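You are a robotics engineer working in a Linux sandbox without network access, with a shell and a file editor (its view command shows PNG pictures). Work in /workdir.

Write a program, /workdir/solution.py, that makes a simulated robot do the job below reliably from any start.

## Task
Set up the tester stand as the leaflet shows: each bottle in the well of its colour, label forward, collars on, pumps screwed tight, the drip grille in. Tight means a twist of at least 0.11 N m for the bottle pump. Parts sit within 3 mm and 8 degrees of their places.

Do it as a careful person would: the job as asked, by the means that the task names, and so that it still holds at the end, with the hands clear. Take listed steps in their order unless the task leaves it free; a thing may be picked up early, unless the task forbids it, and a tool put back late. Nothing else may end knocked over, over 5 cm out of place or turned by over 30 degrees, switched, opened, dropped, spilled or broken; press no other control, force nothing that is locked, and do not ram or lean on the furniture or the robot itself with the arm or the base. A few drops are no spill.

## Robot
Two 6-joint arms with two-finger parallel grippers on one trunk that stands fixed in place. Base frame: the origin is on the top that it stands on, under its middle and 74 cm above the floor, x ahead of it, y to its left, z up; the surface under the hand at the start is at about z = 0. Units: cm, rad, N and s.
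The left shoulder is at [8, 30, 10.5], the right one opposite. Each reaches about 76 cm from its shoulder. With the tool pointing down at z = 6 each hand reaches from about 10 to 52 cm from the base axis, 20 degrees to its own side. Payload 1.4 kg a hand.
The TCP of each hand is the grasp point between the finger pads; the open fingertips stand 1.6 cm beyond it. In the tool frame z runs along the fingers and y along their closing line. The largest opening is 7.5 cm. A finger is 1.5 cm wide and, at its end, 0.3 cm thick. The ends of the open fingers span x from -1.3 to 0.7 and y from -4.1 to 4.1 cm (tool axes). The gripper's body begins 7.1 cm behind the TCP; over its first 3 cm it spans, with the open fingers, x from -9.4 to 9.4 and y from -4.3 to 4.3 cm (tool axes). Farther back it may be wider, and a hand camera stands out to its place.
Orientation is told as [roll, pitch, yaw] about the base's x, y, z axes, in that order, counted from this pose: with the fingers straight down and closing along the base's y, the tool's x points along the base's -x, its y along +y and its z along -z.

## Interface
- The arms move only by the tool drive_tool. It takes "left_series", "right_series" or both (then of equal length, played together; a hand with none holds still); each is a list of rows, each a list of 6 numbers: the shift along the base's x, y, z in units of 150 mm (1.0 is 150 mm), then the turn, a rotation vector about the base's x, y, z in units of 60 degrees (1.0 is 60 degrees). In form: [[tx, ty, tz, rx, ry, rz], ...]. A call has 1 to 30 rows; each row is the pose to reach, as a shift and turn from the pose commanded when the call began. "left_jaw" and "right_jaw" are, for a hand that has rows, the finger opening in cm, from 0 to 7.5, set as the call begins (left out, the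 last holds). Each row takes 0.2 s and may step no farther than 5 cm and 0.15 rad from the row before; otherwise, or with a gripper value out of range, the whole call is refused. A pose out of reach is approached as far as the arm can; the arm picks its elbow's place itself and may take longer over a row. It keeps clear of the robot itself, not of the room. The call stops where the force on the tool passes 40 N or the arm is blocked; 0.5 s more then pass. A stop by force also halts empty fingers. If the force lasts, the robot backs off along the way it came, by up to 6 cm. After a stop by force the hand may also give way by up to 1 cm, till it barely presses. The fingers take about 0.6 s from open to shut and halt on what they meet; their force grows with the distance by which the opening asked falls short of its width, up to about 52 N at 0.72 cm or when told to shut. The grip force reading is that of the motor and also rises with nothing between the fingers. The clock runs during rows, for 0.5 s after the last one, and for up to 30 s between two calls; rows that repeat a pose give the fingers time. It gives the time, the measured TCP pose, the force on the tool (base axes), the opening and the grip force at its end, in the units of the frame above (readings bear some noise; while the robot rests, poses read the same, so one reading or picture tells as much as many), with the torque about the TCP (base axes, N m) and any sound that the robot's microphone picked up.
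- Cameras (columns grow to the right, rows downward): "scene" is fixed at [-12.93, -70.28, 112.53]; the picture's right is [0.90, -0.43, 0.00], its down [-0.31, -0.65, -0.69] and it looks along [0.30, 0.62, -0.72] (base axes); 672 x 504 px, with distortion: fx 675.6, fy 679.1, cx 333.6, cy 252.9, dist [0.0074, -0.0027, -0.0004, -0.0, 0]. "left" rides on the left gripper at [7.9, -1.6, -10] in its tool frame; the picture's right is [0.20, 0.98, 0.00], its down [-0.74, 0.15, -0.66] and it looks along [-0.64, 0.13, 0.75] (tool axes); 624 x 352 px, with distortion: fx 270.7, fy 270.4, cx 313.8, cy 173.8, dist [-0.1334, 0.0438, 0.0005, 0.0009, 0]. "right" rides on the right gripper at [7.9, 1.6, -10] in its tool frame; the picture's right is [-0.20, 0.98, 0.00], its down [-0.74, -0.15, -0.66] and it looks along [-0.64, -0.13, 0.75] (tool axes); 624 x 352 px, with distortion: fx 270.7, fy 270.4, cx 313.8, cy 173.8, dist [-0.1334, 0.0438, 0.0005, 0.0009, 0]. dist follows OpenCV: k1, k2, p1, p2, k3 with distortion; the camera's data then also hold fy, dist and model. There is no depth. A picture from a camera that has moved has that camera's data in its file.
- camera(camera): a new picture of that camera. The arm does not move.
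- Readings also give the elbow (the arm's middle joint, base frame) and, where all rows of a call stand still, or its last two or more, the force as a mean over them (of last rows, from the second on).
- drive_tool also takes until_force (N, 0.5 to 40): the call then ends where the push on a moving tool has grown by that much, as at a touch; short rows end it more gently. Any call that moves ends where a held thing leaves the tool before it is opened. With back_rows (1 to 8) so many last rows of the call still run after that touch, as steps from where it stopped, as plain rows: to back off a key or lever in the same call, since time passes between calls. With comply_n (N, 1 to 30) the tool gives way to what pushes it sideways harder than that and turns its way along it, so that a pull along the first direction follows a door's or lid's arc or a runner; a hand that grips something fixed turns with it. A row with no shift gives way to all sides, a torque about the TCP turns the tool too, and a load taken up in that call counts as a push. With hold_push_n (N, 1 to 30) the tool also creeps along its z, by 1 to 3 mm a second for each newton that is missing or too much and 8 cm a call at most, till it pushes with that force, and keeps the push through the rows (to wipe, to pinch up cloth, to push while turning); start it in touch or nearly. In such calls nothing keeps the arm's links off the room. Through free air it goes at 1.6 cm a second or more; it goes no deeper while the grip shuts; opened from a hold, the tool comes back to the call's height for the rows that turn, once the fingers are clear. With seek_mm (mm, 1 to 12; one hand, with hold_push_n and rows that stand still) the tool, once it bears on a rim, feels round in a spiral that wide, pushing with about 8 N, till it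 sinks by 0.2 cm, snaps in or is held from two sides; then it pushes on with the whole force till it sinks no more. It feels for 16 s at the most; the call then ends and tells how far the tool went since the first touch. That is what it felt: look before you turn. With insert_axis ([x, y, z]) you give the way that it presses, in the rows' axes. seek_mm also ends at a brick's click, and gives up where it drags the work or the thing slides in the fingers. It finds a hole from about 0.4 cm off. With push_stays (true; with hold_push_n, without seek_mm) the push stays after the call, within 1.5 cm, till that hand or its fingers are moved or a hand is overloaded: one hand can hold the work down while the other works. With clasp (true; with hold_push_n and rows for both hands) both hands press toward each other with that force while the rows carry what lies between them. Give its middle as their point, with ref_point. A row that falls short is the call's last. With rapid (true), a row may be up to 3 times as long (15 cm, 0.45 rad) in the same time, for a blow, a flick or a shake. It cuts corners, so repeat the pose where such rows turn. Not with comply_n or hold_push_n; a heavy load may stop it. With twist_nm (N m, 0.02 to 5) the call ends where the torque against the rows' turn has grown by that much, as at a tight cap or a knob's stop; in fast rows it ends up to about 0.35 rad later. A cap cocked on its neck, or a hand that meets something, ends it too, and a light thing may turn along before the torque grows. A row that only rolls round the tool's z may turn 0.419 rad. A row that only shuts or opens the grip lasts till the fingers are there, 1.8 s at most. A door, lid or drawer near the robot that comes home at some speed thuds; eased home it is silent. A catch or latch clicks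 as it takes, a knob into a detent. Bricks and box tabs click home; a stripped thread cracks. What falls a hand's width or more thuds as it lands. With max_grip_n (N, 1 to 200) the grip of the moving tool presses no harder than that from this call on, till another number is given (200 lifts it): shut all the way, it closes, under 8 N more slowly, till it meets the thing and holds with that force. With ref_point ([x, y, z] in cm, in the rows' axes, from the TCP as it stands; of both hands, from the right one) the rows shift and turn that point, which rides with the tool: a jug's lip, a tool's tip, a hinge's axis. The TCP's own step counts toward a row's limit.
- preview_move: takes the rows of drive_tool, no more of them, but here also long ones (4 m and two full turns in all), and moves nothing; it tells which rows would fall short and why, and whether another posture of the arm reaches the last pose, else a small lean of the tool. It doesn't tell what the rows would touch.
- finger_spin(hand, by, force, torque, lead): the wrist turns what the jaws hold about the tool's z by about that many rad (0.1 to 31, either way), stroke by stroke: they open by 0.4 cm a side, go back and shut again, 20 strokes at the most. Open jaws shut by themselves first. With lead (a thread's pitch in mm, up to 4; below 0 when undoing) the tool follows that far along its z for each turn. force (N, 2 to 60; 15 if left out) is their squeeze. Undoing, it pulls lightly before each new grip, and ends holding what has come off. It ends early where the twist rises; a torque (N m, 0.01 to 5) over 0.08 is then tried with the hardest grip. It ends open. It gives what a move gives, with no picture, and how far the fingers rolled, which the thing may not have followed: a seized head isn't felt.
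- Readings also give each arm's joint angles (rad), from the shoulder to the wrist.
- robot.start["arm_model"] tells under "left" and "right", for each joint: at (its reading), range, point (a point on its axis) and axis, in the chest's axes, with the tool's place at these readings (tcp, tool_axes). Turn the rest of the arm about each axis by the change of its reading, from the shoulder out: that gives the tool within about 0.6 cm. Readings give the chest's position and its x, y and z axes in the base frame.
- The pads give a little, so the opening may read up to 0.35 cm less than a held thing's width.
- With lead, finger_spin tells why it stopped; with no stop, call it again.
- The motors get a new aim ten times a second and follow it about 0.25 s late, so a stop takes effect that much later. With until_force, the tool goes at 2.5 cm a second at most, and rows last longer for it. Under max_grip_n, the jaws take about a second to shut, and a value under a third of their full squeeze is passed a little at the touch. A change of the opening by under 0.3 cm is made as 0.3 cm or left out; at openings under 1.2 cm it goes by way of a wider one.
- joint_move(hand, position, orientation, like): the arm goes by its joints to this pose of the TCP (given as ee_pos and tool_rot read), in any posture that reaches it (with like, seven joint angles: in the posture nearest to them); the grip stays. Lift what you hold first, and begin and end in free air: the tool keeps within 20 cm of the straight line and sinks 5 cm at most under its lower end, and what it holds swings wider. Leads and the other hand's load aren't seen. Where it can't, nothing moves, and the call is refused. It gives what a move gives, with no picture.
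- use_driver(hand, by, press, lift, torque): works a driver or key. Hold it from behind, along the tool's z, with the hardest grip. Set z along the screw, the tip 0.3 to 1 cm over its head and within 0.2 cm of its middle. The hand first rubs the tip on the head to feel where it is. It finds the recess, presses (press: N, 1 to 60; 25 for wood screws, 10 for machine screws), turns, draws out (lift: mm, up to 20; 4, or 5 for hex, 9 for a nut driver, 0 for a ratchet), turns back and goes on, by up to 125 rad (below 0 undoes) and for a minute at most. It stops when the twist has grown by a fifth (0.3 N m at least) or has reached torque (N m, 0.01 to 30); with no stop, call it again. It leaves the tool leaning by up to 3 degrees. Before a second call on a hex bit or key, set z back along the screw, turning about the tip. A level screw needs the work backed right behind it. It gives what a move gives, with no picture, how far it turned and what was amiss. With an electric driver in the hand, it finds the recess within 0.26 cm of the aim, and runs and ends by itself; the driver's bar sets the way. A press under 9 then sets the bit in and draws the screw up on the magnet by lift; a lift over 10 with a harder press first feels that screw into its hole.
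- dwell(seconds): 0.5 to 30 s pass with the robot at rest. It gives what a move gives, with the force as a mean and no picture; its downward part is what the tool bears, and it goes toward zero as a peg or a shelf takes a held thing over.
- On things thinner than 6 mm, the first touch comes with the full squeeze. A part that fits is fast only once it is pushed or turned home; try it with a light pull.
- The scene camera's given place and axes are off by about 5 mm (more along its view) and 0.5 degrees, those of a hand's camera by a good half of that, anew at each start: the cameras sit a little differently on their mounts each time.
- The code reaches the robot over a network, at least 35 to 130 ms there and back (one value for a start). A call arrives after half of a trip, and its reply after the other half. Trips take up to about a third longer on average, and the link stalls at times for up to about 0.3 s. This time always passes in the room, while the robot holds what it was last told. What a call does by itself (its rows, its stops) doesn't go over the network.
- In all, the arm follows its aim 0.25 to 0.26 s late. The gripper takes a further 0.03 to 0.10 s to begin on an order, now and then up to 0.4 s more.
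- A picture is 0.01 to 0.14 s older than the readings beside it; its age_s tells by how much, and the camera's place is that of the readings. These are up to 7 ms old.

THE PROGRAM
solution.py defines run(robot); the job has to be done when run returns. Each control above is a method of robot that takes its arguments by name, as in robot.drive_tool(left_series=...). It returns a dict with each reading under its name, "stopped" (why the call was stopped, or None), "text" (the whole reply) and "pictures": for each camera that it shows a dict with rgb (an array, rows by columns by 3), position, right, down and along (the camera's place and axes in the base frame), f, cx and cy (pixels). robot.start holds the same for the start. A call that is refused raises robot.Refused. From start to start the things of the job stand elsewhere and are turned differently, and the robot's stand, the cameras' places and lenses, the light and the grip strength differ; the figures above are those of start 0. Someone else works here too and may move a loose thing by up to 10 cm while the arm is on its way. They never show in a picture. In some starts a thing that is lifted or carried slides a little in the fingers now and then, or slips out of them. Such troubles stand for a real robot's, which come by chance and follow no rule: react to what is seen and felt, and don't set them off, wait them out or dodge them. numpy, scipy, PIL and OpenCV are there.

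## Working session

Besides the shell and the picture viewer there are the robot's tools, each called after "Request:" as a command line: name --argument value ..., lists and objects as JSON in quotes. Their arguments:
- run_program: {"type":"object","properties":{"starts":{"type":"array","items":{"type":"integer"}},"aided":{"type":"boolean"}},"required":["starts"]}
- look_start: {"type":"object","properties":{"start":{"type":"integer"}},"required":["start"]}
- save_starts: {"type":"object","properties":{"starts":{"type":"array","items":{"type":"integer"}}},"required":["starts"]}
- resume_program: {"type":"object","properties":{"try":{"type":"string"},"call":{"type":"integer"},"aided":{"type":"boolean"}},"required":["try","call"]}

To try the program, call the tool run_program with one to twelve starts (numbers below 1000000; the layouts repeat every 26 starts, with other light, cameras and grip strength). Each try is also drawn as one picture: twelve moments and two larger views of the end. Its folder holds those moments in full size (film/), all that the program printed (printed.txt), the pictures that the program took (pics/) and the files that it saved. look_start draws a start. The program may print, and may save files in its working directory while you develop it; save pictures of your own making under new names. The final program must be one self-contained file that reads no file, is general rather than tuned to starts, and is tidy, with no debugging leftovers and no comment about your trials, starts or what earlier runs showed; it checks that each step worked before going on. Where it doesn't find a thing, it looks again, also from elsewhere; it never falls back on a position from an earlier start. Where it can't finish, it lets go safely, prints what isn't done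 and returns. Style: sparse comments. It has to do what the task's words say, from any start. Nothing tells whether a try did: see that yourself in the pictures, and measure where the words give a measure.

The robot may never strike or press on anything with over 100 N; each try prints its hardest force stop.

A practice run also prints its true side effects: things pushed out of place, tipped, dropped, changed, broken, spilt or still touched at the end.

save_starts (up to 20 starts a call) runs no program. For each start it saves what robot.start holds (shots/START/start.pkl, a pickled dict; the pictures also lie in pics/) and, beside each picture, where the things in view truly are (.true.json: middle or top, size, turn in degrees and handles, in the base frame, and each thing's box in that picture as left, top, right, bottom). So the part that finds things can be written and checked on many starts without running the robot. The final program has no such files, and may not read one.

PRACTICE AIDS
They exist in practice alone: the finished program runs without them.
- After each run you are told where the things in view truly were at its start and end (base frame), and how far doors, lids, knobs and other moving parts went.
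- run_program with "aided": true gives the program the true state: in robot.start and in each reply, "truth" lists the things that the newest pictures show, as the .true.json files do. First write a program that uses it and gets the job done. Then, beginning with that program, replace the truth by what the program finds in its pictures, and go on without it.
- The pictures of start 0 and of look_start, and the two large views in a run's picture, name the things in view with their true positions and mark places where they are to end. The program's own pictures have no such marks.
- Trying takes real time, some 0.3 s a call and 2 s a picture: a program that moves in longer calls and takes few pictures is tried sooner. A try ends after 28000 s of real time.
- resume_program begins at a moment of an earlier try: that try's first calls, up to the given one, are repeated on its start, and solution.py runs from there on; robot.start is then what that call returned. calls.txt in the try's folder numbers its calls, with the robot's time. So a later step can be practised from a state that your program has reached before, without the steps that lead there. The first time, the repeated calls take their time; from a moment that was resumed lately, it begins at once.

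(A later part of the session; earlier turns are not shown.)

```bash
cd /workdir/dev; cat p1.py; cat dv.py e7.py; cat st.py v.py; cat ed.py
```

```text
# ---------------------------------------------------------------- pictures

# hue and its spread in degrees, least saturation, least brightness
PAINTS = {"purple": (44, 17, 0.13, 0.05), "pink": (10, 16, 0.13, 0.4), "orange": (-61, 12, 0.42, 0.3),
          "yellow": (-82, 9, 0.36, 0.35), "green": (-128, 18, 0.26, 0.2), "blue": (150, 18, 0.22, 0.2)}
COLOURS = ("blue", "orange", "green", "pink")


def ramp(x, width):
    return np.clip(0.5 + x / width, 0, 1)


def sample(image, uv, outside=0.0):
    uv = np.asarray(uv, np.float32)
    flat_uv = uv.reshape(-1, 2)
    count = len(flat_uv)
    padded = np.zeros((count // 1024 + 1, 1024, 2), np.float32)
    padded.reshape(-1, 2)[:count] = flat_uv
    out = cv2.remap(image, padded, None, cv2.INTER_LINEAR, borderValue=(outside,) * 3)
    return out.reshape((-1,) + image.shape[2:])[:count].reshape(uv.shape[:-1] + image.shape[2:])


class Picture:
    """A camera picture, balanced so that the table is a grey of brightness 1."""

    def __init__(self, data, camera="scene", cast=None):
        self.raw, self.camera = np.asarray(data["rgb"]), camera
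        u, _, v = np.linalg.svd(np.array([data["right"], data["down"], data["along"]], float).T)
        self.given = pose(data["position"], u @ v)
        self.pose, self.q, self.width, self.tool = self.given, np.zeros(6), 0.0, None
        self.focal = np.array([data["f"], data.get("fy", data["f"])], float)
        self.centre = np.array([data["cx"], data["cy"]], float) - 0.5
        self.dist = np.array(data.get("dist", np.zeros(5)), float)
        self.hidden = np.zeros(self.raw.shape[:2], np.float32)
        self.cast, self.masks = cast, {}

    def lens(self, local):
        depth = np.maximum(local[..., 2], 0.5)
        x, y = np.clip(local[..., 0] / depth, -3, 3), np.clip(local[..., 1] / depth, -3, 3)
        k1, k2, p1, p2, k3 = self.dist
        r = x * x + y * y
        g = 1 + r * (k1 + r * (k2 + r * k3))
        uv = np.stack([x * g + 2 * p1 * x * y + p2 * (r + 2 * x * x),
                       y * g + p1 * (r + 2 * y * y) + 2 * p2 * x * y], -1) * self.focal + self.centre
        return np.where(local[..., 2:] > 0.5, uv, -1e3)

    def project(self, points):
        return self.lens((np.asarray(points, float) - self.pose[:3, 3]) @ self.pose[:3, :3])

    def rays(self, uv):
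        (fx, fy), (cx, cy) = self.focal, self.centre
        xy = cv2.undistortPoints(np.asarray(uv, float).reshape(-1, 1, 2),
                                 np.array([[fx, 0, cx], [0, fy, cy], [0, 0, 1]]), self.dist)[:, 0]
        return unit(np.c_[xy, np.ones(len(xy))] @ self.pose[:3, :3].T)

    def on_level(self, uv, z):
        rays = self.rays(uv)
        return self.pose[:3, 3] + rays * ((z - self.pose[2, 3]) / np.minimum(rays[:, 2], -1e-3))[:, None]

    def scale(self, points):
        """Pixels to a centimetre there."""
        way = points - self.pose[:3, 3]
        return self.focal[0] / norm(way) / np.maximum(unit(way) @ self.pose[:3, 2], 0.6) ** 0.8

    def shows(self, uv):
        return sample(self.hidden, uv, 1.0) < 0.01

    def hide(self, points, margin, mask=None):
        local, mask = carry(inv(self.pose), points), self.hidden if mask is None else mask
        local = local[local[:, 2] > np.maximum(0.6, 0.45 * norm(local[:, :2]))]
        if len(local) >= 3:
            hull = cv2.convexHull(self.lens(local).round().astype(np.int32))
            cv2.fillConvexPoly(mask, hull, 1.0)
            cv2.polylines(mask, [hull], True, 1.0, 2 * margin + 1)

    def hide_balls(self, balls, margin):
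        for ball in balls:
            across = axes_from(ball[:3] - self.pose[:3, 3], EX + 0.3 * EY)
            if angle_between(across[:, 2], self.pose[:3, 2]) < 1.2:
                self.hide(ball[:3] + circle(1.08 * ball[3], 0, 8) @ across.T, margin)

    @cached_property
    def white(self):
        soft = cv2.blur(self.raw, (5, 5)).astype(np.float32)
        uv = self.project(grid(np.arange(8, 56, 1.0), np.arange(-50, 50, 1.0), [0]))
        for pixels in (sample(soft, uv[self.shows(uv)]), soft[::4, ::4].reshape(-1, 3)):
            cast = np.array([1.02, 1.0, 0.94]) if self.cast is None else self.cast
            level = pixels / cast + 1
            grey = pixels[(level.max(1) < 1.17 * level.min(1)) & (pixels[:, 1] > 75)]
            if len(grey) > 100:
                return np.median(grey, 0) if self.cast is None else np.median(grey[:, 1]) * cast
        return 135 * cast

    @cached_property
    def rgb(self):
        return cv2.GaussianBlur((self.raw / self.white).astype(np.float32), (0, 0), 0.6)

    @cached_property
    def light(self):
        return self.rgb.mean(2)

    def tint(self, haze):
        """Hue and saturation; more haze leaves dark pixels less of their colour."""
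        log = np.log(cv2.GaussianBlur(self.rgb, (0, 0), 0.5) + haze)
        a, b = log[..., 0] - log[..., 1], log[..., 2] - log[..., 1]
        return np.arctan2(b, a) / DEG, np.hypot(a, b)

    @cached_property
    def chroma(self):
        return self.tint(0.046)

    def mask(self, paint):
        """How surely each pixel has this paint, from 0 to 1."""
        if paint not in self.masks:
            self.masks[paint] = self.classify(paint).astype(np.float32)
        return self.masks[paint]

    def classify(self, paint):
        hue, saturation = self.tint(0.012) if paint.startswith("any") else self.chroma
        if paint.split()[-1] in PAINTS:
            middle, spread, least, dimmest = PAINTS[paint.split()[-1]]
            off = np.abs((hue - middle + 180) % 360 - 180)
            pure = ramp(spread - off, 8) * ramp(saturation - least, 0.6 * least)
            if paint.startswith("any"):
                return 0.5 * pure + 0.5 * ramp(spread + 6 - off, 12) * ramp(saturation - 0.45 * least - 0.008 / (self.light + 0.01), 0.4 * least)
            return pure * ramp(self.rgb.max(2) - dimmest, 0.5 * dimmest)
        if paint == "tag":
            return np.max([self.mask(c) for c in COLOURS], 0) * ramp(self.light - 0.5, 0.2)
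        if paint == "black":
            return ramp(0.5 - self.light, 0.3) * ramp(0.22 - saturation, 0.14)
        if paint == "ink":
            return np.maximum(-1.5 * np.log(self.light + 0.05) - 0.25, 0) * ramp(0.25 - saturation, 0.14)
        if paint == "dark":
            return ramp(0.6 - self.light, 0.7)
        if paint in ("shade", "shine"):
            return np.log(self.light + 0.05) * (1.5 if paint == "shine" else -1.1)
        if paint in ("white", "pale"):
            size = 9 if self.camera == "scene" else 21
            floor = cv2.morphologyEx(self.light, cv2.MORPH_OPEN, np.ones((size, size)))
            if paint == "pale":
                return ramp(self.light / (floor + 0.01) - 1.1, 0.16) * ramp(self.light - 0.55, 0.3) * ramp(0.16 - saturation, 0.1)
            return ramp(self.light - floor - 0.13, 0.2) * ramp(self.light - 0.9, 0.3) * ramp(0.16 - saturation, 0.1)
        if paint == "grey":
            return ramp(0.8 - self.light, 0.3) * ramp(self.light - 0.35, 0.15) * ramp(0.17 - saturation, 0.1)
        if paint == "table":
            return ramp(0.3 - np.abs(self.light - 1.02), 0.1) * ramp(0.11 - saturation, 0.04)
        raise KeyError(paint)


# ---------------------------------------------------------------- fitting shapes to pictures

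class Covers:
    """Solids that hide what lies behind them."""

    def __init__(self, solids):
        self.back = inv(np.array([s.frame for s in solids]).reshape(-1, 4, 4))
        self.half = np.array([s.half - 0.1 * s.radius * (EX + EY) + 0.15 for s in solids]).reshape(-1, 1, 3)

    def block(self, eye, points):
        start = carry(self.back, [eye])
        way = carry(self.back, points - 0.45 * unit(points - eye)) - start + 1e-9
        a, b = (-self.half - start) / way, (self.half - start) / way
        enter, leave = np.minimum(a, b).max(2), np.maximum(a, b).min(2)
        return ((enter < leave) & (enter < 1) & (leave > 0)).any(0)


class Edges:
    """Points on a shape's edges as one camera sees them, with the paint on their inner side."""

    def __init__(self, picture, view):
        self.picture, self.view = picture, view
        self.eye = inv(view)[:3, 3]
        self.parts = []

    def pixels(self, points):
        return self.picture.lens(np.asarray(points, float) @ self.view[:3, :3].T + self.view[:3, 3])

    def hull(self, cloud):
        cloud = np.asarray(cloud, float)
        local = carry(self.view, cloud)
        xy = local[:, :2] / np.maximum(local[:, 2:], 0.5)
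        return cloud[cv2.convexHull((300 * xy).astype(np.float32), returnPoints=False)[:, 0]]

    def within(self, corners, uv, margin=0.0):
        ends = self.pixels(corners)
        along = unit(np.roll(ends, -1, 0) - ends)
        offset = uv[:, None] - ends
        depth = along[:, 0] * offset[..., 1] - along[:, 1] * offset[..., 0]
        return (depth >= -margin).all(1)

    def outline(self, cloud, paint, spacing=0.4, behind=(), inside=(), hole=False, keep=None, weight=1.0):
        """The outline of a convex piece, where the pieces in behind don't cover it."""
        corners = self.hull(cloud)
        sides = np.roll(corners, -1, 0) - corners
        ends = np.cumsum(norm(sides))
        at = np.arange(0.5 * spacing, ends[-1], spacing)
        k = np.searchsorted(ends, at)
        along = unit(sides[k])
        points = corners[k] + sides[k] - along * (ends[k] - at)[:, None]
        uv = self.pixels(points)
        tangent = unit(self.pixels(points + 0.05 * along) - uv)
        normals = np.c_[tangent[:, 1], -tangent[:, 0]] * (-1 if hole else 1)
        good = np.ones(len(points), bool) if keep is None else keep(points)
        for other in behind:
            good &= ~self.within(self.hull(other), uv, 1.0)
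        for other in inside:
            good &= self.within(self.hull(other), uv)
        self.parts.append((paint, points[good], normals[good], weight))

    def line(self, start, end, inner, paint, spacing=0.4, weight=1.0):
        """A straight edge; inner is any point on its painted side."""
        start, end = np.asarray(start, float), np.asarray(end, float)
        count = max(1, round(norm(end - start) / spacing))
        points = start + (end - start) * ((np.arange(count) + 0.5) / count)[:, None]
        uv = self.pixels(points)
        tangent = unit(self.pixels(points + 0.05 * unit(end - start)) - uv)
        normals = np.c_[tangent[:, 1], -tangent[:, 0]]
        side = np.sign(np.sum(normals * (uv - self.pixels(points + 0.05 * unit(inner - points))), 1))
        self.parts.append((paint, points, normals * side[:, None], weight))

    def rectangles(self, centres, x, y, paint):
        """Level rectangles with half sizes x and y."""
        marks = np.r_[grid([-x, x], [-0.6 * y, 0, 0.6 * y], [0]), grid([0], [-y, y], [0])]
        outward = np.tile(np.r_[np.repeat([-EX, EX], 3, 0), [-EY, EY]], (len(centres), 1))
        points = (centres[:, None] + marks).reshape(-1, 3)
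        uv = self.pixels(points)
        tangent = unit(self.pixels(points + 0.05 * np.cross(outward, EZ)) - uv)
        normals = np.c_[tangent[:, 1], -tangent[:, 0]]
        normals *= np.sign(np.sum(normals * (self.pixels(points + 0.05 * outward) - uv), 1))[:, None]
        for ends in (False, True):
            pick = (outward[:, 1] != 0) == ends
            self.parts.append((paint, points[pick], normals[pick], 2.0 if ends else 0.5))

    def include(self, draw, place, weight, visible):
        """The edges of another shape that stands at that place, as far as visible(eye, points) lets them through."""
        other = Edges(self.picture, self.view @ place)
        draw(other)
        for paint, points, normals, own in other.parts:
            good = visible(self.eye, carry(place, points))
            self.parts.append((paint, carry(place, points)[good], normals[good], own * weight))

    def search(self, reach, covers=None):
        """Looks across each edge for where it is in the picture: points, normals, pixels, weights."""
        t = np.arange(-reach - 2, reach + 2.01, 0.5)
        found, self.expected, self.total = [], 0.0, 0.0
        for paint, points, normals, weight in self.parts:
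            self.total += weight * len(points)
            uv = self.pixels(points)
            good = self.picture.shows(uv + 2 * normals) & self.picture.shows(uv - 2 * normals)
            if covers and good.any():
                good &= ~covers.block(self.picture.pose[:3, 3], carry(self.picture.pose @ self.view, points))
            if not good.any():
                continue
            points, normals, uv = points[good], normals[good], uv[good]
            self.expected += weight * len(points)
            line = uv[:, None] + normals[:, None] * t[:, None]
            rgb, member = sample(self.picture.rgb, line), sample(self.picture.mask(paint), line)
            clear = self.picture.shows(line)
            slope = norm(rgb[:, 2:] - rgb[:, :-2])
            change = np.clip(member[:, :-8] - member[:, 8:], 0, 1) * (clear[:, :-8] & clear[:, 8:])
            peak = (slope[:, 3:-3] >= slope[:, 2:-4]) & (slope[:, 3:-3] >= slope[:, 4:-2])
            score = peak * change * np.sqrt(slope[:, 3:-3]) * np.exp(-0.5 * (t[4:-4] / reach) ** 2)
            k, row = score.argmax(1), np.arange(len(uv))
            before, top, after = slope[row, k + 2], slope[row, k + 3], slope[row, k + 4]
            fine = 0.25 * (after - before) / np.maximum(2 * top - before - after, 1e-6)
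            sure = np.clip(2.5 * change[row, k] - 0.25, 0, 1) * np.clip(top / 0.05, 0, 1) * peak[row, k]
            found.append((points, normals, uv + normals * (t[k + 4] + np.clip(fine, -0.5, 0.5))[:, None],
                          sure * weight))
        return [np.concatenate(column) for column in zip(*found)]


def displaced(t, d):
    """The pose shifted, and turned about its own origin, in the base's axes."""
    return pose(t[:3, 3] + d[:3], rot(d[3:]) @ t[:3, :3])


def displacement(a, b):
    turn = rotvec(b[..., :3, :3] @ np.swapaxes(a[..., :3, :3], -1, -2))
    return np.concatenate([b[..., :3, 3] - a[..., :3, 3], turn], -1)


class Fit:
    """A shape's pose, drawn to its edges in the pictures and held back by a prior."""

    def __init__(self, draw, start, pictures, spread, reaches, prior=None, covers=None):
        spread = np.asarray(spread, float)
        stiffness = np.linalg.inv(np.diag(spread ** 2) if spread.ndim == 1 else spread)
        prior = start if prior is None else prior
        self.pose = start
        for reach in reaches:
            matches, self.expected, total = [], 0.0, 0.0
            for picture in pictures:
                edges = Edges(picture, inv(picture.pose) @ self.pose)
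                draw(edges)
                found = edges.search(reach, covers)
                self.expected, total = self.expected + edges.expected, total + edges.total
                if found:
                    matches.append((picture, *found))
            for _ in range(3):
                self.information, pull, self.support = np.zeros((6, 6)), np.zeros(6), 0.0
                for picture, points, normals, targets, weights in matches:
                    lever = points @ self.pose[:3, :3].T
                    uv = picture.project(lever + self.pose[:3, 3] + 0.01 * np.eye(4)[:, None, 1:])
                    miss = np.sum((uv[0] - targets) * normals, 1)
                    slope = np.sum((uv[1:] - uv[0]) * normals, 2).T / 0.01
                    rows = np.c_[slope, np.cross(lever, slope)]
                    grain = np.maximum(0.9, 0.065 * picture.scale(lever + self.pose[:3, 3]))
                    scale = np.maximum(0.9 * grain, reach / 3)
                    trust = weights / (1 + (miss / scale) ** 2) / scale ** 2
                    self.information += rows.T @ (rows * trust[:, None])
                    pull += rows.T @ (trust * miss)
                    self.support += np.sum(weights * np.exp(-0.5 * (miss / grain) ** 2))
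                off = displacement(prior, self.pose)
                self.pose = displaced(self.pose, -np.linalg.solve(self.information + stiffness, pull + stiffness @ off))
        self.quality, self.share = self.support / max(self.expected, 1.0), self.expected / max(total, 1.0)
        self.covariance = np.linalg.inv(self.information + stiffness)
        self.strain = math.sqrt(off @ stiffness @ off)
import pickle as _pk, time as _time, traceback as _tb
np.set_printoptions(precision=3,suppress=True,linewidth=170)
LOG=[]; RIG=[]
def rel(T,G):
    d=step_between(G,T); return '(%.2f %.2f %.2f|%.1f %.1f %.1f)'%(*d[:3],*(d[3:]/DEG))
def snap(r): return [(type(t).__name__,t.colour,t.pose.copy(),t.sure,t.seated,float(t.merit)) for t in [r.stand]+r.fixtures+r.things if t]
class Proxy:
    def __init__(s,robot): s._r=robot; s.start=robot.start; s.Refused=robot.Refused; s.n=0; s.t=0; s.calls=[]; s.truth=None
    def __getattr__(s,k):
        f=getattr(s._r,k)
        def g(**kw):
            if LOG and 'things' not in LOG[-1] and RIG: LOG[-1]['things']=snap(RIG[0])
            o=f(**kw); s.n+=1; s.t=o.get('time',s.t); s.truth=o.get('truth',getattr(s,'truth',None))
            s.calls.append((s.n,k,{a:b for a,b in kw.items() if 'series' not in a},{a:b for a,b in o.items() if a not in('pictures','truth','arm_model')},{h:a.aim.copy() for h,a in RIG[0].arms.items()} if RIG else None))
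            return o
        return g
_look=Rig.look
def _lk(self,camera,*a):
    if not RIG: RIG.append(self)
    n=len(self.calibration.sightings); p=_look(self,camera,*a)
    LOG.append(dict(n=self.robot.n,cam=camera,pose=p.pose.copy(),tool=p.tool,q=p.q,width=p.width,hidden=np.packbits(p.hidden>.5),stand=len(self.calibration.sightings)>n,x=self.calibration.x.copy(),truth=self.robot.truth,grip={h:a.grip.copy() for h,a in self.arms.items() if a.load}))
    return p
Rig.look=_lk
def say(*a): print('#%d'%RIG[0].robot.n if RIG else '#',*a)
def dump():
    if LOG and RIG: LOG[-1].setdefault('things',snap(RIG[0]))
    _pk.dump(dict(pics=LOG,calls=RIG[0].robot.calls if RIG else []),open('log.pkl','wb'))
def save_state(r,name):
    def plain(o): return {k:v for k,v in o.__dict__.items() if k not in('calibration','robot','skin','load','reply')}
    _pk.dump(dict(n=r.robot.n,cal=plain(r.calibration),arms={h:plain(a) for h,a in r.arms.items()},things=[(type(t).__name__,plain(t)) for t in [r.stand]+r.fixtures+r.things],
      blanks={h:{k:v for k,v in b.__dict__.items() if k in('hidden','pose','focal','centre','dist')} for h,b in r.blanks.items()},cells=r.cells,scanned=r.scanned,bare=r.bare),open(name,'wb'))
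def load_state(r,path):
    d=_pk.load(open(path,'rb')); r.calibration.__dict__.update(d['cal']); r.robot.n=d['n']; r.cells,r.scanned=d['cells'],d['scanned']; RIG.append(r); r.bare=d.get("bare",0.)
    for h,a in r.arms.items(): a.__dict__.update(d['arms'][h])
    for h,b in d['blanks'].items(): r.blanks[h]=Picture.__new__(Picture); r.blanks[h].__dict__.update(b)
    L=[]
    for k,v in d['things']: t=globals()[k](v['pose']); t.__dict__.update(v); L.append(t)
    r.stand,r.fixtures,r.things=L[0],L[1:4],L[4:]
def extra(a): return [l for l in a.reply['text'].split('\n') if not l.startswith(('left','right','time','chest'))]
def wrapm(cls,name,pre=None,post=None):
    f=getattr(cls,name)
    def g(self,*a,**k):
        c=pre(self,*a,**k) if pre else None
        o=f(self,*a,**k)
        if post: post(self,o,c,*a,**k)
        return o
    setattr(cls,name,g)
def desc(m): return '%s %s cost %.1f lean %.0f open %.1f %s'%(m.thing,m.arm.hand,m.cost,math.asin(np.clip(-m.grip[2,0],-1,1))/DEG,m.opening,'FINAL' if m.final else 'spot %s'%m.target[:2,3].round())
wrapm(Hands,'pick',lambda s,m:say('PICK',desc(m),m.thing.pose[:3,3].round(),'t %.0f'%s.robot.t),lambda s,o,c,m:say('  held w %.2f q %.2f'%(m.arm.width,m.arm.sharp),rel(inv(m.arm.grip),m.grip)))
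wrapm(Hands,'put',lambda s,m,b:say('PUT',desc(m),'t %.0f'%s.robot.t))
wrapm(Rig,'see_load',lambda s,a,p:a.grip,lambda s,o,g,a,p:(not o or norm(step_between(g,a.grip)*(1,1,1,9,9,9))>.45) and say('  load',o,'q %.2f'%a.sharp,rel(a.grip,g)))
wrapm(Hands,'hover',None,lambda s,o,c,a,t,b,h,w:say('  hover',rel(a.tool@a.grip,shifted(o,h*EZ)),'S' if LOG[-1]['stand'] else '','err',rel(a.tool,forward(a.hand,a.q))))
wrapm(Hands,'sink',None,lambda s,o,c,a,seat,h:say('  sink %.1f'%h,o,rel(a.tool@a.grip,seat),a.reply[a.hand+'_contact_force']))
wrapm(Job,'in_seat',None,lambda s,o,c,t,p:say('  SEAT',t,o[0],rel(o[1],t.pose)))
wrapm(Job,'work',lambda s:(say('work',s.robot.t,[(k.__name__,c) for k,c in s.missing()]),s.__dict__.get('saved') or save_state(s,'s0.pkl'),setattr(s,'saved',1)))
wrapm(Lookout,'doubt',lambda s,t:say('  doubt',t,t.pose[:3,3].round()))
wrapm(Job,'recover',lambda s,e:say('TROUBLE',str(e)[:110],'' if isinstance(e,Trouble) else 'CRASH '+_tb.format_exc()[-700:]))
def steps(r,n,until=lambda:False):
    bad=0
    for _ in range(n):
        if until() or not r.undone() or bad>5: break
        try: r.step()
        except Trouble as e: r.recover(e); bad+=1
def tp(r,p):
    T=[t for t in (r.robot.truth or []) if 'pump' in t['name']]
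    if not T: return ''
    t=min(T,key=lambda t:norm(np.array(t['centre'])-p.centre)); return 'TRUE %s yaw %s tilt %s'%(t['centre'],t['yaw'],t['tilt'])
wrapm(Fitter,'turn_pump',None,lambda s,o,c,a,p,b,t,k:say('  turn',a.hand[0],'%.0f'%(t/DEG),k.twist,o,'wound %.0f'%(p.wound/DEG),'seen %.0f'%(wrap(yaw_of(p.pose)+PI/2)/DEG),tp(s,p)))
import sys as _sys, io as _io
_run=run
def run(robot):
    out=_sys.stdout; _sys.stdout=buf=_io.StringIO(); t0=_time.time(); c0=_time.process_time(); p=Proxy(robot)
    try: _run(p)
    except Exception: print('CRASH',_tb.format_exc()[-900:])
    _sys.stdout=out; s=buf.getvalue(); open('out.txt','w').write(s)
    print(s.strip().split('\n')[-1][:200],'troubles',s.count('TROUBLE'),'crash',s.count('CRASH'),'t %d wall %d cpu %d'%(p.t,_time.time()-t0,_time.process_time()-c0))
    dump()
from v import *
class Fake:
    def __init__(s,start): s.start=pickle.load(open('/workdir/shots/%d/start.pkl'%(start%26),'rb')); s.n=0
def state(run,n):
    d,L=runlog(run); r=Job(Fake(int(run.split('start')[1]))); D=pickle.load(open(d+'/s0.pkl','rb'))
    r.calibration.__dict__.update(D['cal']); r.cells,r.scanned,r.bare=D['cells'],D['scanned'],D['bare']
    for h,b in D['blanks'].items(): r.blanks[h]=Picture.__new__(Picture); r.blanks[h].__dict__.update(b)
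    l=[l for l in L['pics'] if l['n']<=n][-1]; r.calibration.x=l['x']; th=things(l); r.stand,r.fixtures,r.things=th[0],th[1:4],th[4:]; r.stand.colours=D['things'][0][1]['colours']
    for t in r.things: t.label=1; t.tight=t.seated
    c=[c for c in L['calls'] if c[0]<=n and c[1]=='drive_tool'][-1]
    for h,a in r.arms.items():
        a.read(c[3])
        if h in l['grip']: a.grip=a.seized=l['grip'][h]; a.load=min(r.things,key=lambda t:norm((t.pose-a.tool@a.grip)[:3,3]))
    return r,d,L,l
def desc(m): return m and '%s %s cost %.1f lean %.0f open %.1f %s'%(m.thing,m.arm.hand,m.cost,math.asin(np.clip(-m.grip[2,0],-1,1))/DEG,m.opening,'FINAL' if m.final else 'spot %s'%m.target[:2,3].round())
def why(r,t):
    g=t.grips(); print(t,'at',point(inv(r.stand.pose),t.centre).round(1),'axis',(inv(r.stand.pose)@t.pose)[:3,2].round(2),'spout',(inv(r.stand.pose)@t.pose)[:3,0].round(2),len(g.cost),'grips')
    for a in r.arms.values():
        q,c=reach(a,t,t.pose@g.tool,r.way_out(t)); ok=np.flatnonzero(np.isfinite(c)); room=r.room(a,t,alone=True); room.ground=r.level(t)
        G=np.array([[room.clearance(q[s,k][None],gripper_balls(a.hand,g.opening[k]),.75)[0] for s in range(3)] for k in ok]).reshape(-1,3)
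        print(' ',a.hand,len(ok),'reachable;',(G.min(1)>.1).sum() if len(ok) else 0,'free')
        for k in np.argsort(-G.min(1))[:3] if len(ok) else ():
            s=G[k].argmin(); B=arm_balls(a.hand,q[s,ok[k]],gripper_balls(a.hand,g.opening[ok[k]])); W=[(Room(a.hand,[o],[]).gaps(B[None])[0],str(o)) for o in r.standing(t)]
            print('    lean %.0f open %.1f'%(math.asin(np.clip(-g.tool[ok[k],2,0],-1,1))/DEG,g.opening[ok[k]]),G[k].round(2),[(round(x,2),o) for x,o in sorted(W)[:2]])
if __name__=='__main__':
    r,d,L,l=state(sys.argv[1],int(sys.argv[2]))
    for t in r.loose():
        if t.sure and isinstance(t,r.due()): why(r,t); t0=time.time(); print('  ->',desc(r.move_for(t)),'%.1fs'%(time.time()-t0))
from lib import *
import sys
def runlog(run):
    d=glob.glob('/workdir/runs/%s'%run)[0]; L=pickle.load(open(d+'/log.pkl','rb')); cams=[c[0] for c in L['calls'] if c[1]=='camera']
    for l in L['pics']: l['k']=cams.index(l['n']); l['total']=len(cams)
    return d,L
def getpic(d,l):
    F=sorted((f for f in glob.glob(d+'/pics/*_*.png')),key=lambda f:int(f.split('/')[-1].split('_')[0])); f=F[len(F)-l['total']+l['k']:]
    p=Picture(loadpic(f[0][:-4]),l['cam']); p.pose=l['pose']; p.tool=l['tool']; p.q=l['q']; p.width=l['width']; p.hidden=np.unpackbits(l['hidden']).reshape(p.hidden.shape).astype(np.float32); return p
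def things(l):
    L=[]
    for k,c,T,sure,seated,m in l['things']:
        t=globals()[k](T,c); t.sure,t.seated,t.merit=sure,seated,m; L.append(t)
    return L
def show(d,l,k=1.0):
    p=getpic(d,l); im=(255*np.clip(p.rgb*.62,0,1)**.8).astype(np.uint8); im[p.hidden>.5,2]=np.minimum(im[p.hidden>.5,2],230)+25; im=cv2.resize(im,None,fx=k,fy=k,interpolation=cv2.INTER_CUBIC)
    for t in things(l):
        if hasattr(t,'draw') and (p.project(t.centre)>-300).all():
            try: overlay(p,t.draw,t.pose,im,k,(-.5+.5/k,)*2,(255,0,0) if t.sure else (0,255,255))
            except Exception as e: pass
    if p.camera!='scene': im=im[::-1,::-1].copy()
    cv2.putText(im,'%d %s'%(l['n'],'S' if l['stand'] else ''),(3,14),0,.5,(255,255,0)); return im
if __name__=='__main__':
    d,L=runlog(sys.argv[1]); k=float(sys.argv[2]); N=[int(x) for x in sys.argv[3:]]
    save(tile([show(d,min(L['pics'],key=lambda l:abs(l['n']-n)),k) for n in N],max(1,int(2.6/k))))
def sub(f,a,b,n=1):
    s=open(f).read(); assert a in s,(f,a); open(f,'w').write(s.replace(a,b) if n==0 else s.replace(a,b,n))
def between(f,a,b,new):
    s=open(f).read(); i=s.index(a); j=s.index(b,i) if b else len(s); open(f,'w').write(s[:i]+new+s[j:])
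```

```bash
cd /workdir/dev; ls; ls ../runs | tail -30; cat tb.py sl.py; grep -n "" ../runs/019_start10/out.txt | sed -n 1,60p | cut -c1-170
```

```text
a1.py
a2.py
a3.py
a4.py
a4b.py
a5.py
a6.py
b1.py
b2.py
b3.py
b4.py
b5.py
b6.py
b7.py
b8.py
b9.py
ba0.py
c1.py
c2.py
c3.py
c4.py
c5.py
c6.py
c7.py
c8.py
c9.py
cal.pkl
cal2.pkl
col.py
d1.py
d2.py
dv.py
e1.py
e2.py
e3.py
e4.py
e5.py
e6.py
e7.py
e8.py
ed.py
f1.py
f2.py
fix.pkl
g1.py
g2.py
g3.py
h1.py
h2.py
ins.py
k1.py
k2.py
kin0.py
lib.py
m1.py
m2.py
m3.py
m4.py
m5.py
mk.sh
mont.py
o1.py
o2.py
p0.py
p1.py
p2.py
p3.py
p4.py
p5.py
p6.py
p7.py
p8.py
p9.py
pa.py
pb.py
s1.py
s2.py
s3.py
sl.py
st.py
stands.pkl
t1.py
t2.py
tb.py
tr.py
u.py
v.py
x0.py
x1.py
011_start4
012_start1
012_start4
013_start4
014_start1
014_start4
015_start2
015_start6
015_start8
016_start4
016_start6
017_start4
018_start1
018_start2
018_start4
018_start6
018_start8
018_start9
019_start0
019_start10
019_start11
019_start12
019_start13
019_start14
019_start2
019_start3
019_start5
019_start7
019_start8
019_start9
import sys,re,glob,itertools
for run in sys.argv[1:]:
  for f in sorted(glob.glob('/workdir/runs/%s/out.txt'%run)):
    T=[(l.split()[0],re.sub(r'^the ','',l.split('TROUBLE')[1].strip())[:60]) for l in open(f) if 'TROUBLE' in l]
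    print(f.split('/')[-2],'; '.join('%s%s %s'%(g[0][0],'-'+g[-1][0][1:]+'x%d'%len(g) if len(g)>1 else '',k) for k,g in ((k,list(g)) for k,g in itertools.groupby(T,key=lambda t:t[1]))))
from v import *
for d in sorted(glob.glob('/workdir/runs/'+sys.argv[1])):
    L=pickle.load(open(d+'/log.pkl','rb')); O=open(d+'/out.txt').read().split('\n')
    for i,c in enumerate(L['calls']):
        s=c[3].get('stopped')
        if s and 'torque' not in s:
            h='left' if 'left' in s[:40] else 'right'; pk=[l for l in O if l.startswith('#') and ('PICK' in l or 'PUT' in l) and int(l.split()[0][1:])<c[0]][-1]
            print(d.split('/')[-1][4:],c[0],s[11:70],'|',np.round(c[3][h+'_ee_pos']),'w %.2f'%c[3][h+'_gripper_width'],'|',pk[:75])
1:#109 work 251.6 [('Bottle', 'orange')]
2:#113 PICK grille left cost 5.6 lean 8 open 6.0 FINAL [16. 40.  0.] t 260
3:#121   held w 3.54 q 0.92 (-0.14 -0.02 -0.06|0.1 -0.2 0.1)
4:#121 PUT grille left cost 0.8 lean 8 open 5.9 FINAL t 272
5:#124   load True q 0.83 (1.00 0.00 -0.00|0.0 0.1 0.0)
6:the grille has slid in the fingers
7:#124 TROUBLE the grille has slid in the fingers 
8:#124 PUT grille left cost 0.8 lean 8 open 5.9 FINAL t 279
9:#137   load True q 0.74 (-1.00 -0.00 0.00|0.0 0.0 0.0)
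10:#142   load True q 0.77 (1.00 0.00 0.00|0.0 0.1 0.0)
11:#145   hover (-0.01 -0.03 -0.02|-0.1 0.1 -0.0) S err (0.09 0.04 0.03|-0.2 0.3 -0.1)
12:#146   sink -0.3 True (-0.14 0.03 0.25|0.4 0.4 -0.0) [0.1, -0.4, 7.6]
13:#149   SEAT grille False (-0.05 -0.09 0.37|-0.3 1.3 -0.1)
14:#151   SEAT grille False (-0.98 -0.01 0.26|1.2 1.2 -0.2)
15:the grille is not in its seat
16:#151 TROUBLE the grille is not in its seat 
17:#151 PICK grille left cost 10.9 lean 8 open 6.0 FINAL [25.  9.  3.] t 303
18:#159   held w 3.54 q 0.78 (-0.01 -0.02 0.07|-0.0 -0.4 -0.1)
19:#159 PUT grille left cost 1.0 lean 8 open 5.9 FINAL t 312
20:#168   load True q 0.79 (1.00 -0.00 0.00|0.0 0.0 0.0)
21:#179   hover (-0.11 -0.23 -0.03|-0.3 0.3 0.2) S err (-0.09 -0.10 0.01|0.1 -0.0 0.1)
22:#180   sink -0.3 True (-0.19 -0.09 0.24|-0.0 0.5 0.1) [-1.4, -0.3, 8.6]
23:#183   SEAT grille False (-0.25 -0.08 0.36|-0.3 1.3 0.1)
24:#185   SEAT grille False (-1.19 -0.02 0.27|0.6 1.3 0.2)
25:the grille is not in its seat
26:#185 TROUBLE the grille is not in its seat 
27:#185 PICK grille left cost 12.7 lean 8 open 6.0 FINAL [25.  9.  3.] t 336
28:#193   held w 3.54 q 0.79 (-0.06 -0.02 0.10|-0.0 -0.2 -0.5)
29:#193 PUT grille left cost 1.1 lean 8 open 5.9 FINAL t 345
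30:#202   load True q 0.81 (1.00 0.00 -0.00|0.0 -0.0 -0.0)
31:#215   hover (0.04 -0.06 -0.04|-0.2 0.0 0.2) S err (-0.06 -0.11 0.06|0.2 0.0 0.1)
32:#216   sink -0.3 True (-0.29 -0.02 0.20|-0.0 0.6 0.0) [-1.0, 0.0, 7.2]
33:#219   SEAT grille False (-0.31 -0.03 0.37|-0.6 1.4 0.1)
34:#221   SEAT grille False (-1.25 0.05 0.26|0.7 1.2 0.1)
35:the grille is not in its seat
36:#221 TROUBLE the grille is not in its seat 
37:#221   doubt grille [25. 10.  3.]
38:#227 PICK grille left cost 14.8 lean 8 open 6.0 FINAL [25. 10.  3.] t 380
39:#235   held w 3.54 q 0.74 (0.06 -0.02 0.12|0.0 -0.2 -0.2)
40:#235 PUT grille left cost 1.2 lean 8 open 5.9 FINAL t 392
41:#241   hover (-0.01 -0.01 -0.11|-0.1 0.0 0.4) S err (0.01 0.02 -0.02|0.1 -0.0 -0.0)
42:#242   sink -0.3 True (0.03 0.13 0.07|0.3 -0.1 -0.2) [0.5, 0.0, 7.3]
43:#245   SEAT grille True (0.09 0.09 0.08|0.2 -0.1 0.0)
44:#245 PICK green bottle left cost 3.5 lean 27 open 7.0 FINAL [29. 35. -0.] t 400
45:#253   held w 4.56 q 0.81 (0.04 -0.04 0.00|0.1 -0.6 0.0)
46:#253 PUT green bottle left cost 0.2 lean 28 open 7.0 FINAL t 412
47:#257   hover (0.06 0.06 0.19|0.5 0.0 -0.0) S err (0.15 -0.11 0.00|0.2 0.1 0.4)
48:#259   sink 0.2 True (0.09 0.10 0.46|0.2 -0.2 -0.2) [-0.1, -0.3, 0.4]
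49:#260   sink -0.3 True (0.08 0.14 -0.12|0.5 -0.2 -0.1) [-0.4, -0.8, -0.3]
50:#263   SEAT green bottle True (0.15 0.12 -0.10|-0.2 -0.6 -1.9)
51:#263 PICK blue bottle left cost 3.6 lean 27 open 7.0 FINAL [50. 32. -1.] t 424
52:#272   held w 4.56 q 0.73 (-0.24 -0.03 -0.20|-0.2 1.2 -0.0)
53:#272 PUT blue bottle left cost 0.2 lean 26 open 7.0 FINAL t 436
54:#274   load True q 0.54 (0.02 0.46 -1.62|4.0 -0.0 -0.1)
55:the blue bottle has slid in the fingers
56:#274 TROUBLE the blue bottle has slid in the fingers 
57:#274 PUT blue bottle left cost 0.3 lean 22 open 7.0 FINAL t 439
58:#280   hover (0.04 -0.08 -0.02|-0.3 -0.0 0.1)  err (-0.00 0.00 0.00|0.0 0.0 -0.0)
59:#282   sink 0.2 False (-0.00 -0.25 0.95|-0.4 -0.1 -0.2) [0.0, 0.1, 9.1]
60:#284   hover (-0.06 -0.08 -0.09|-0.2 0.0 0.3)  err (-0.00 0.00 0.00|0.0 0.0 -0.0)
```

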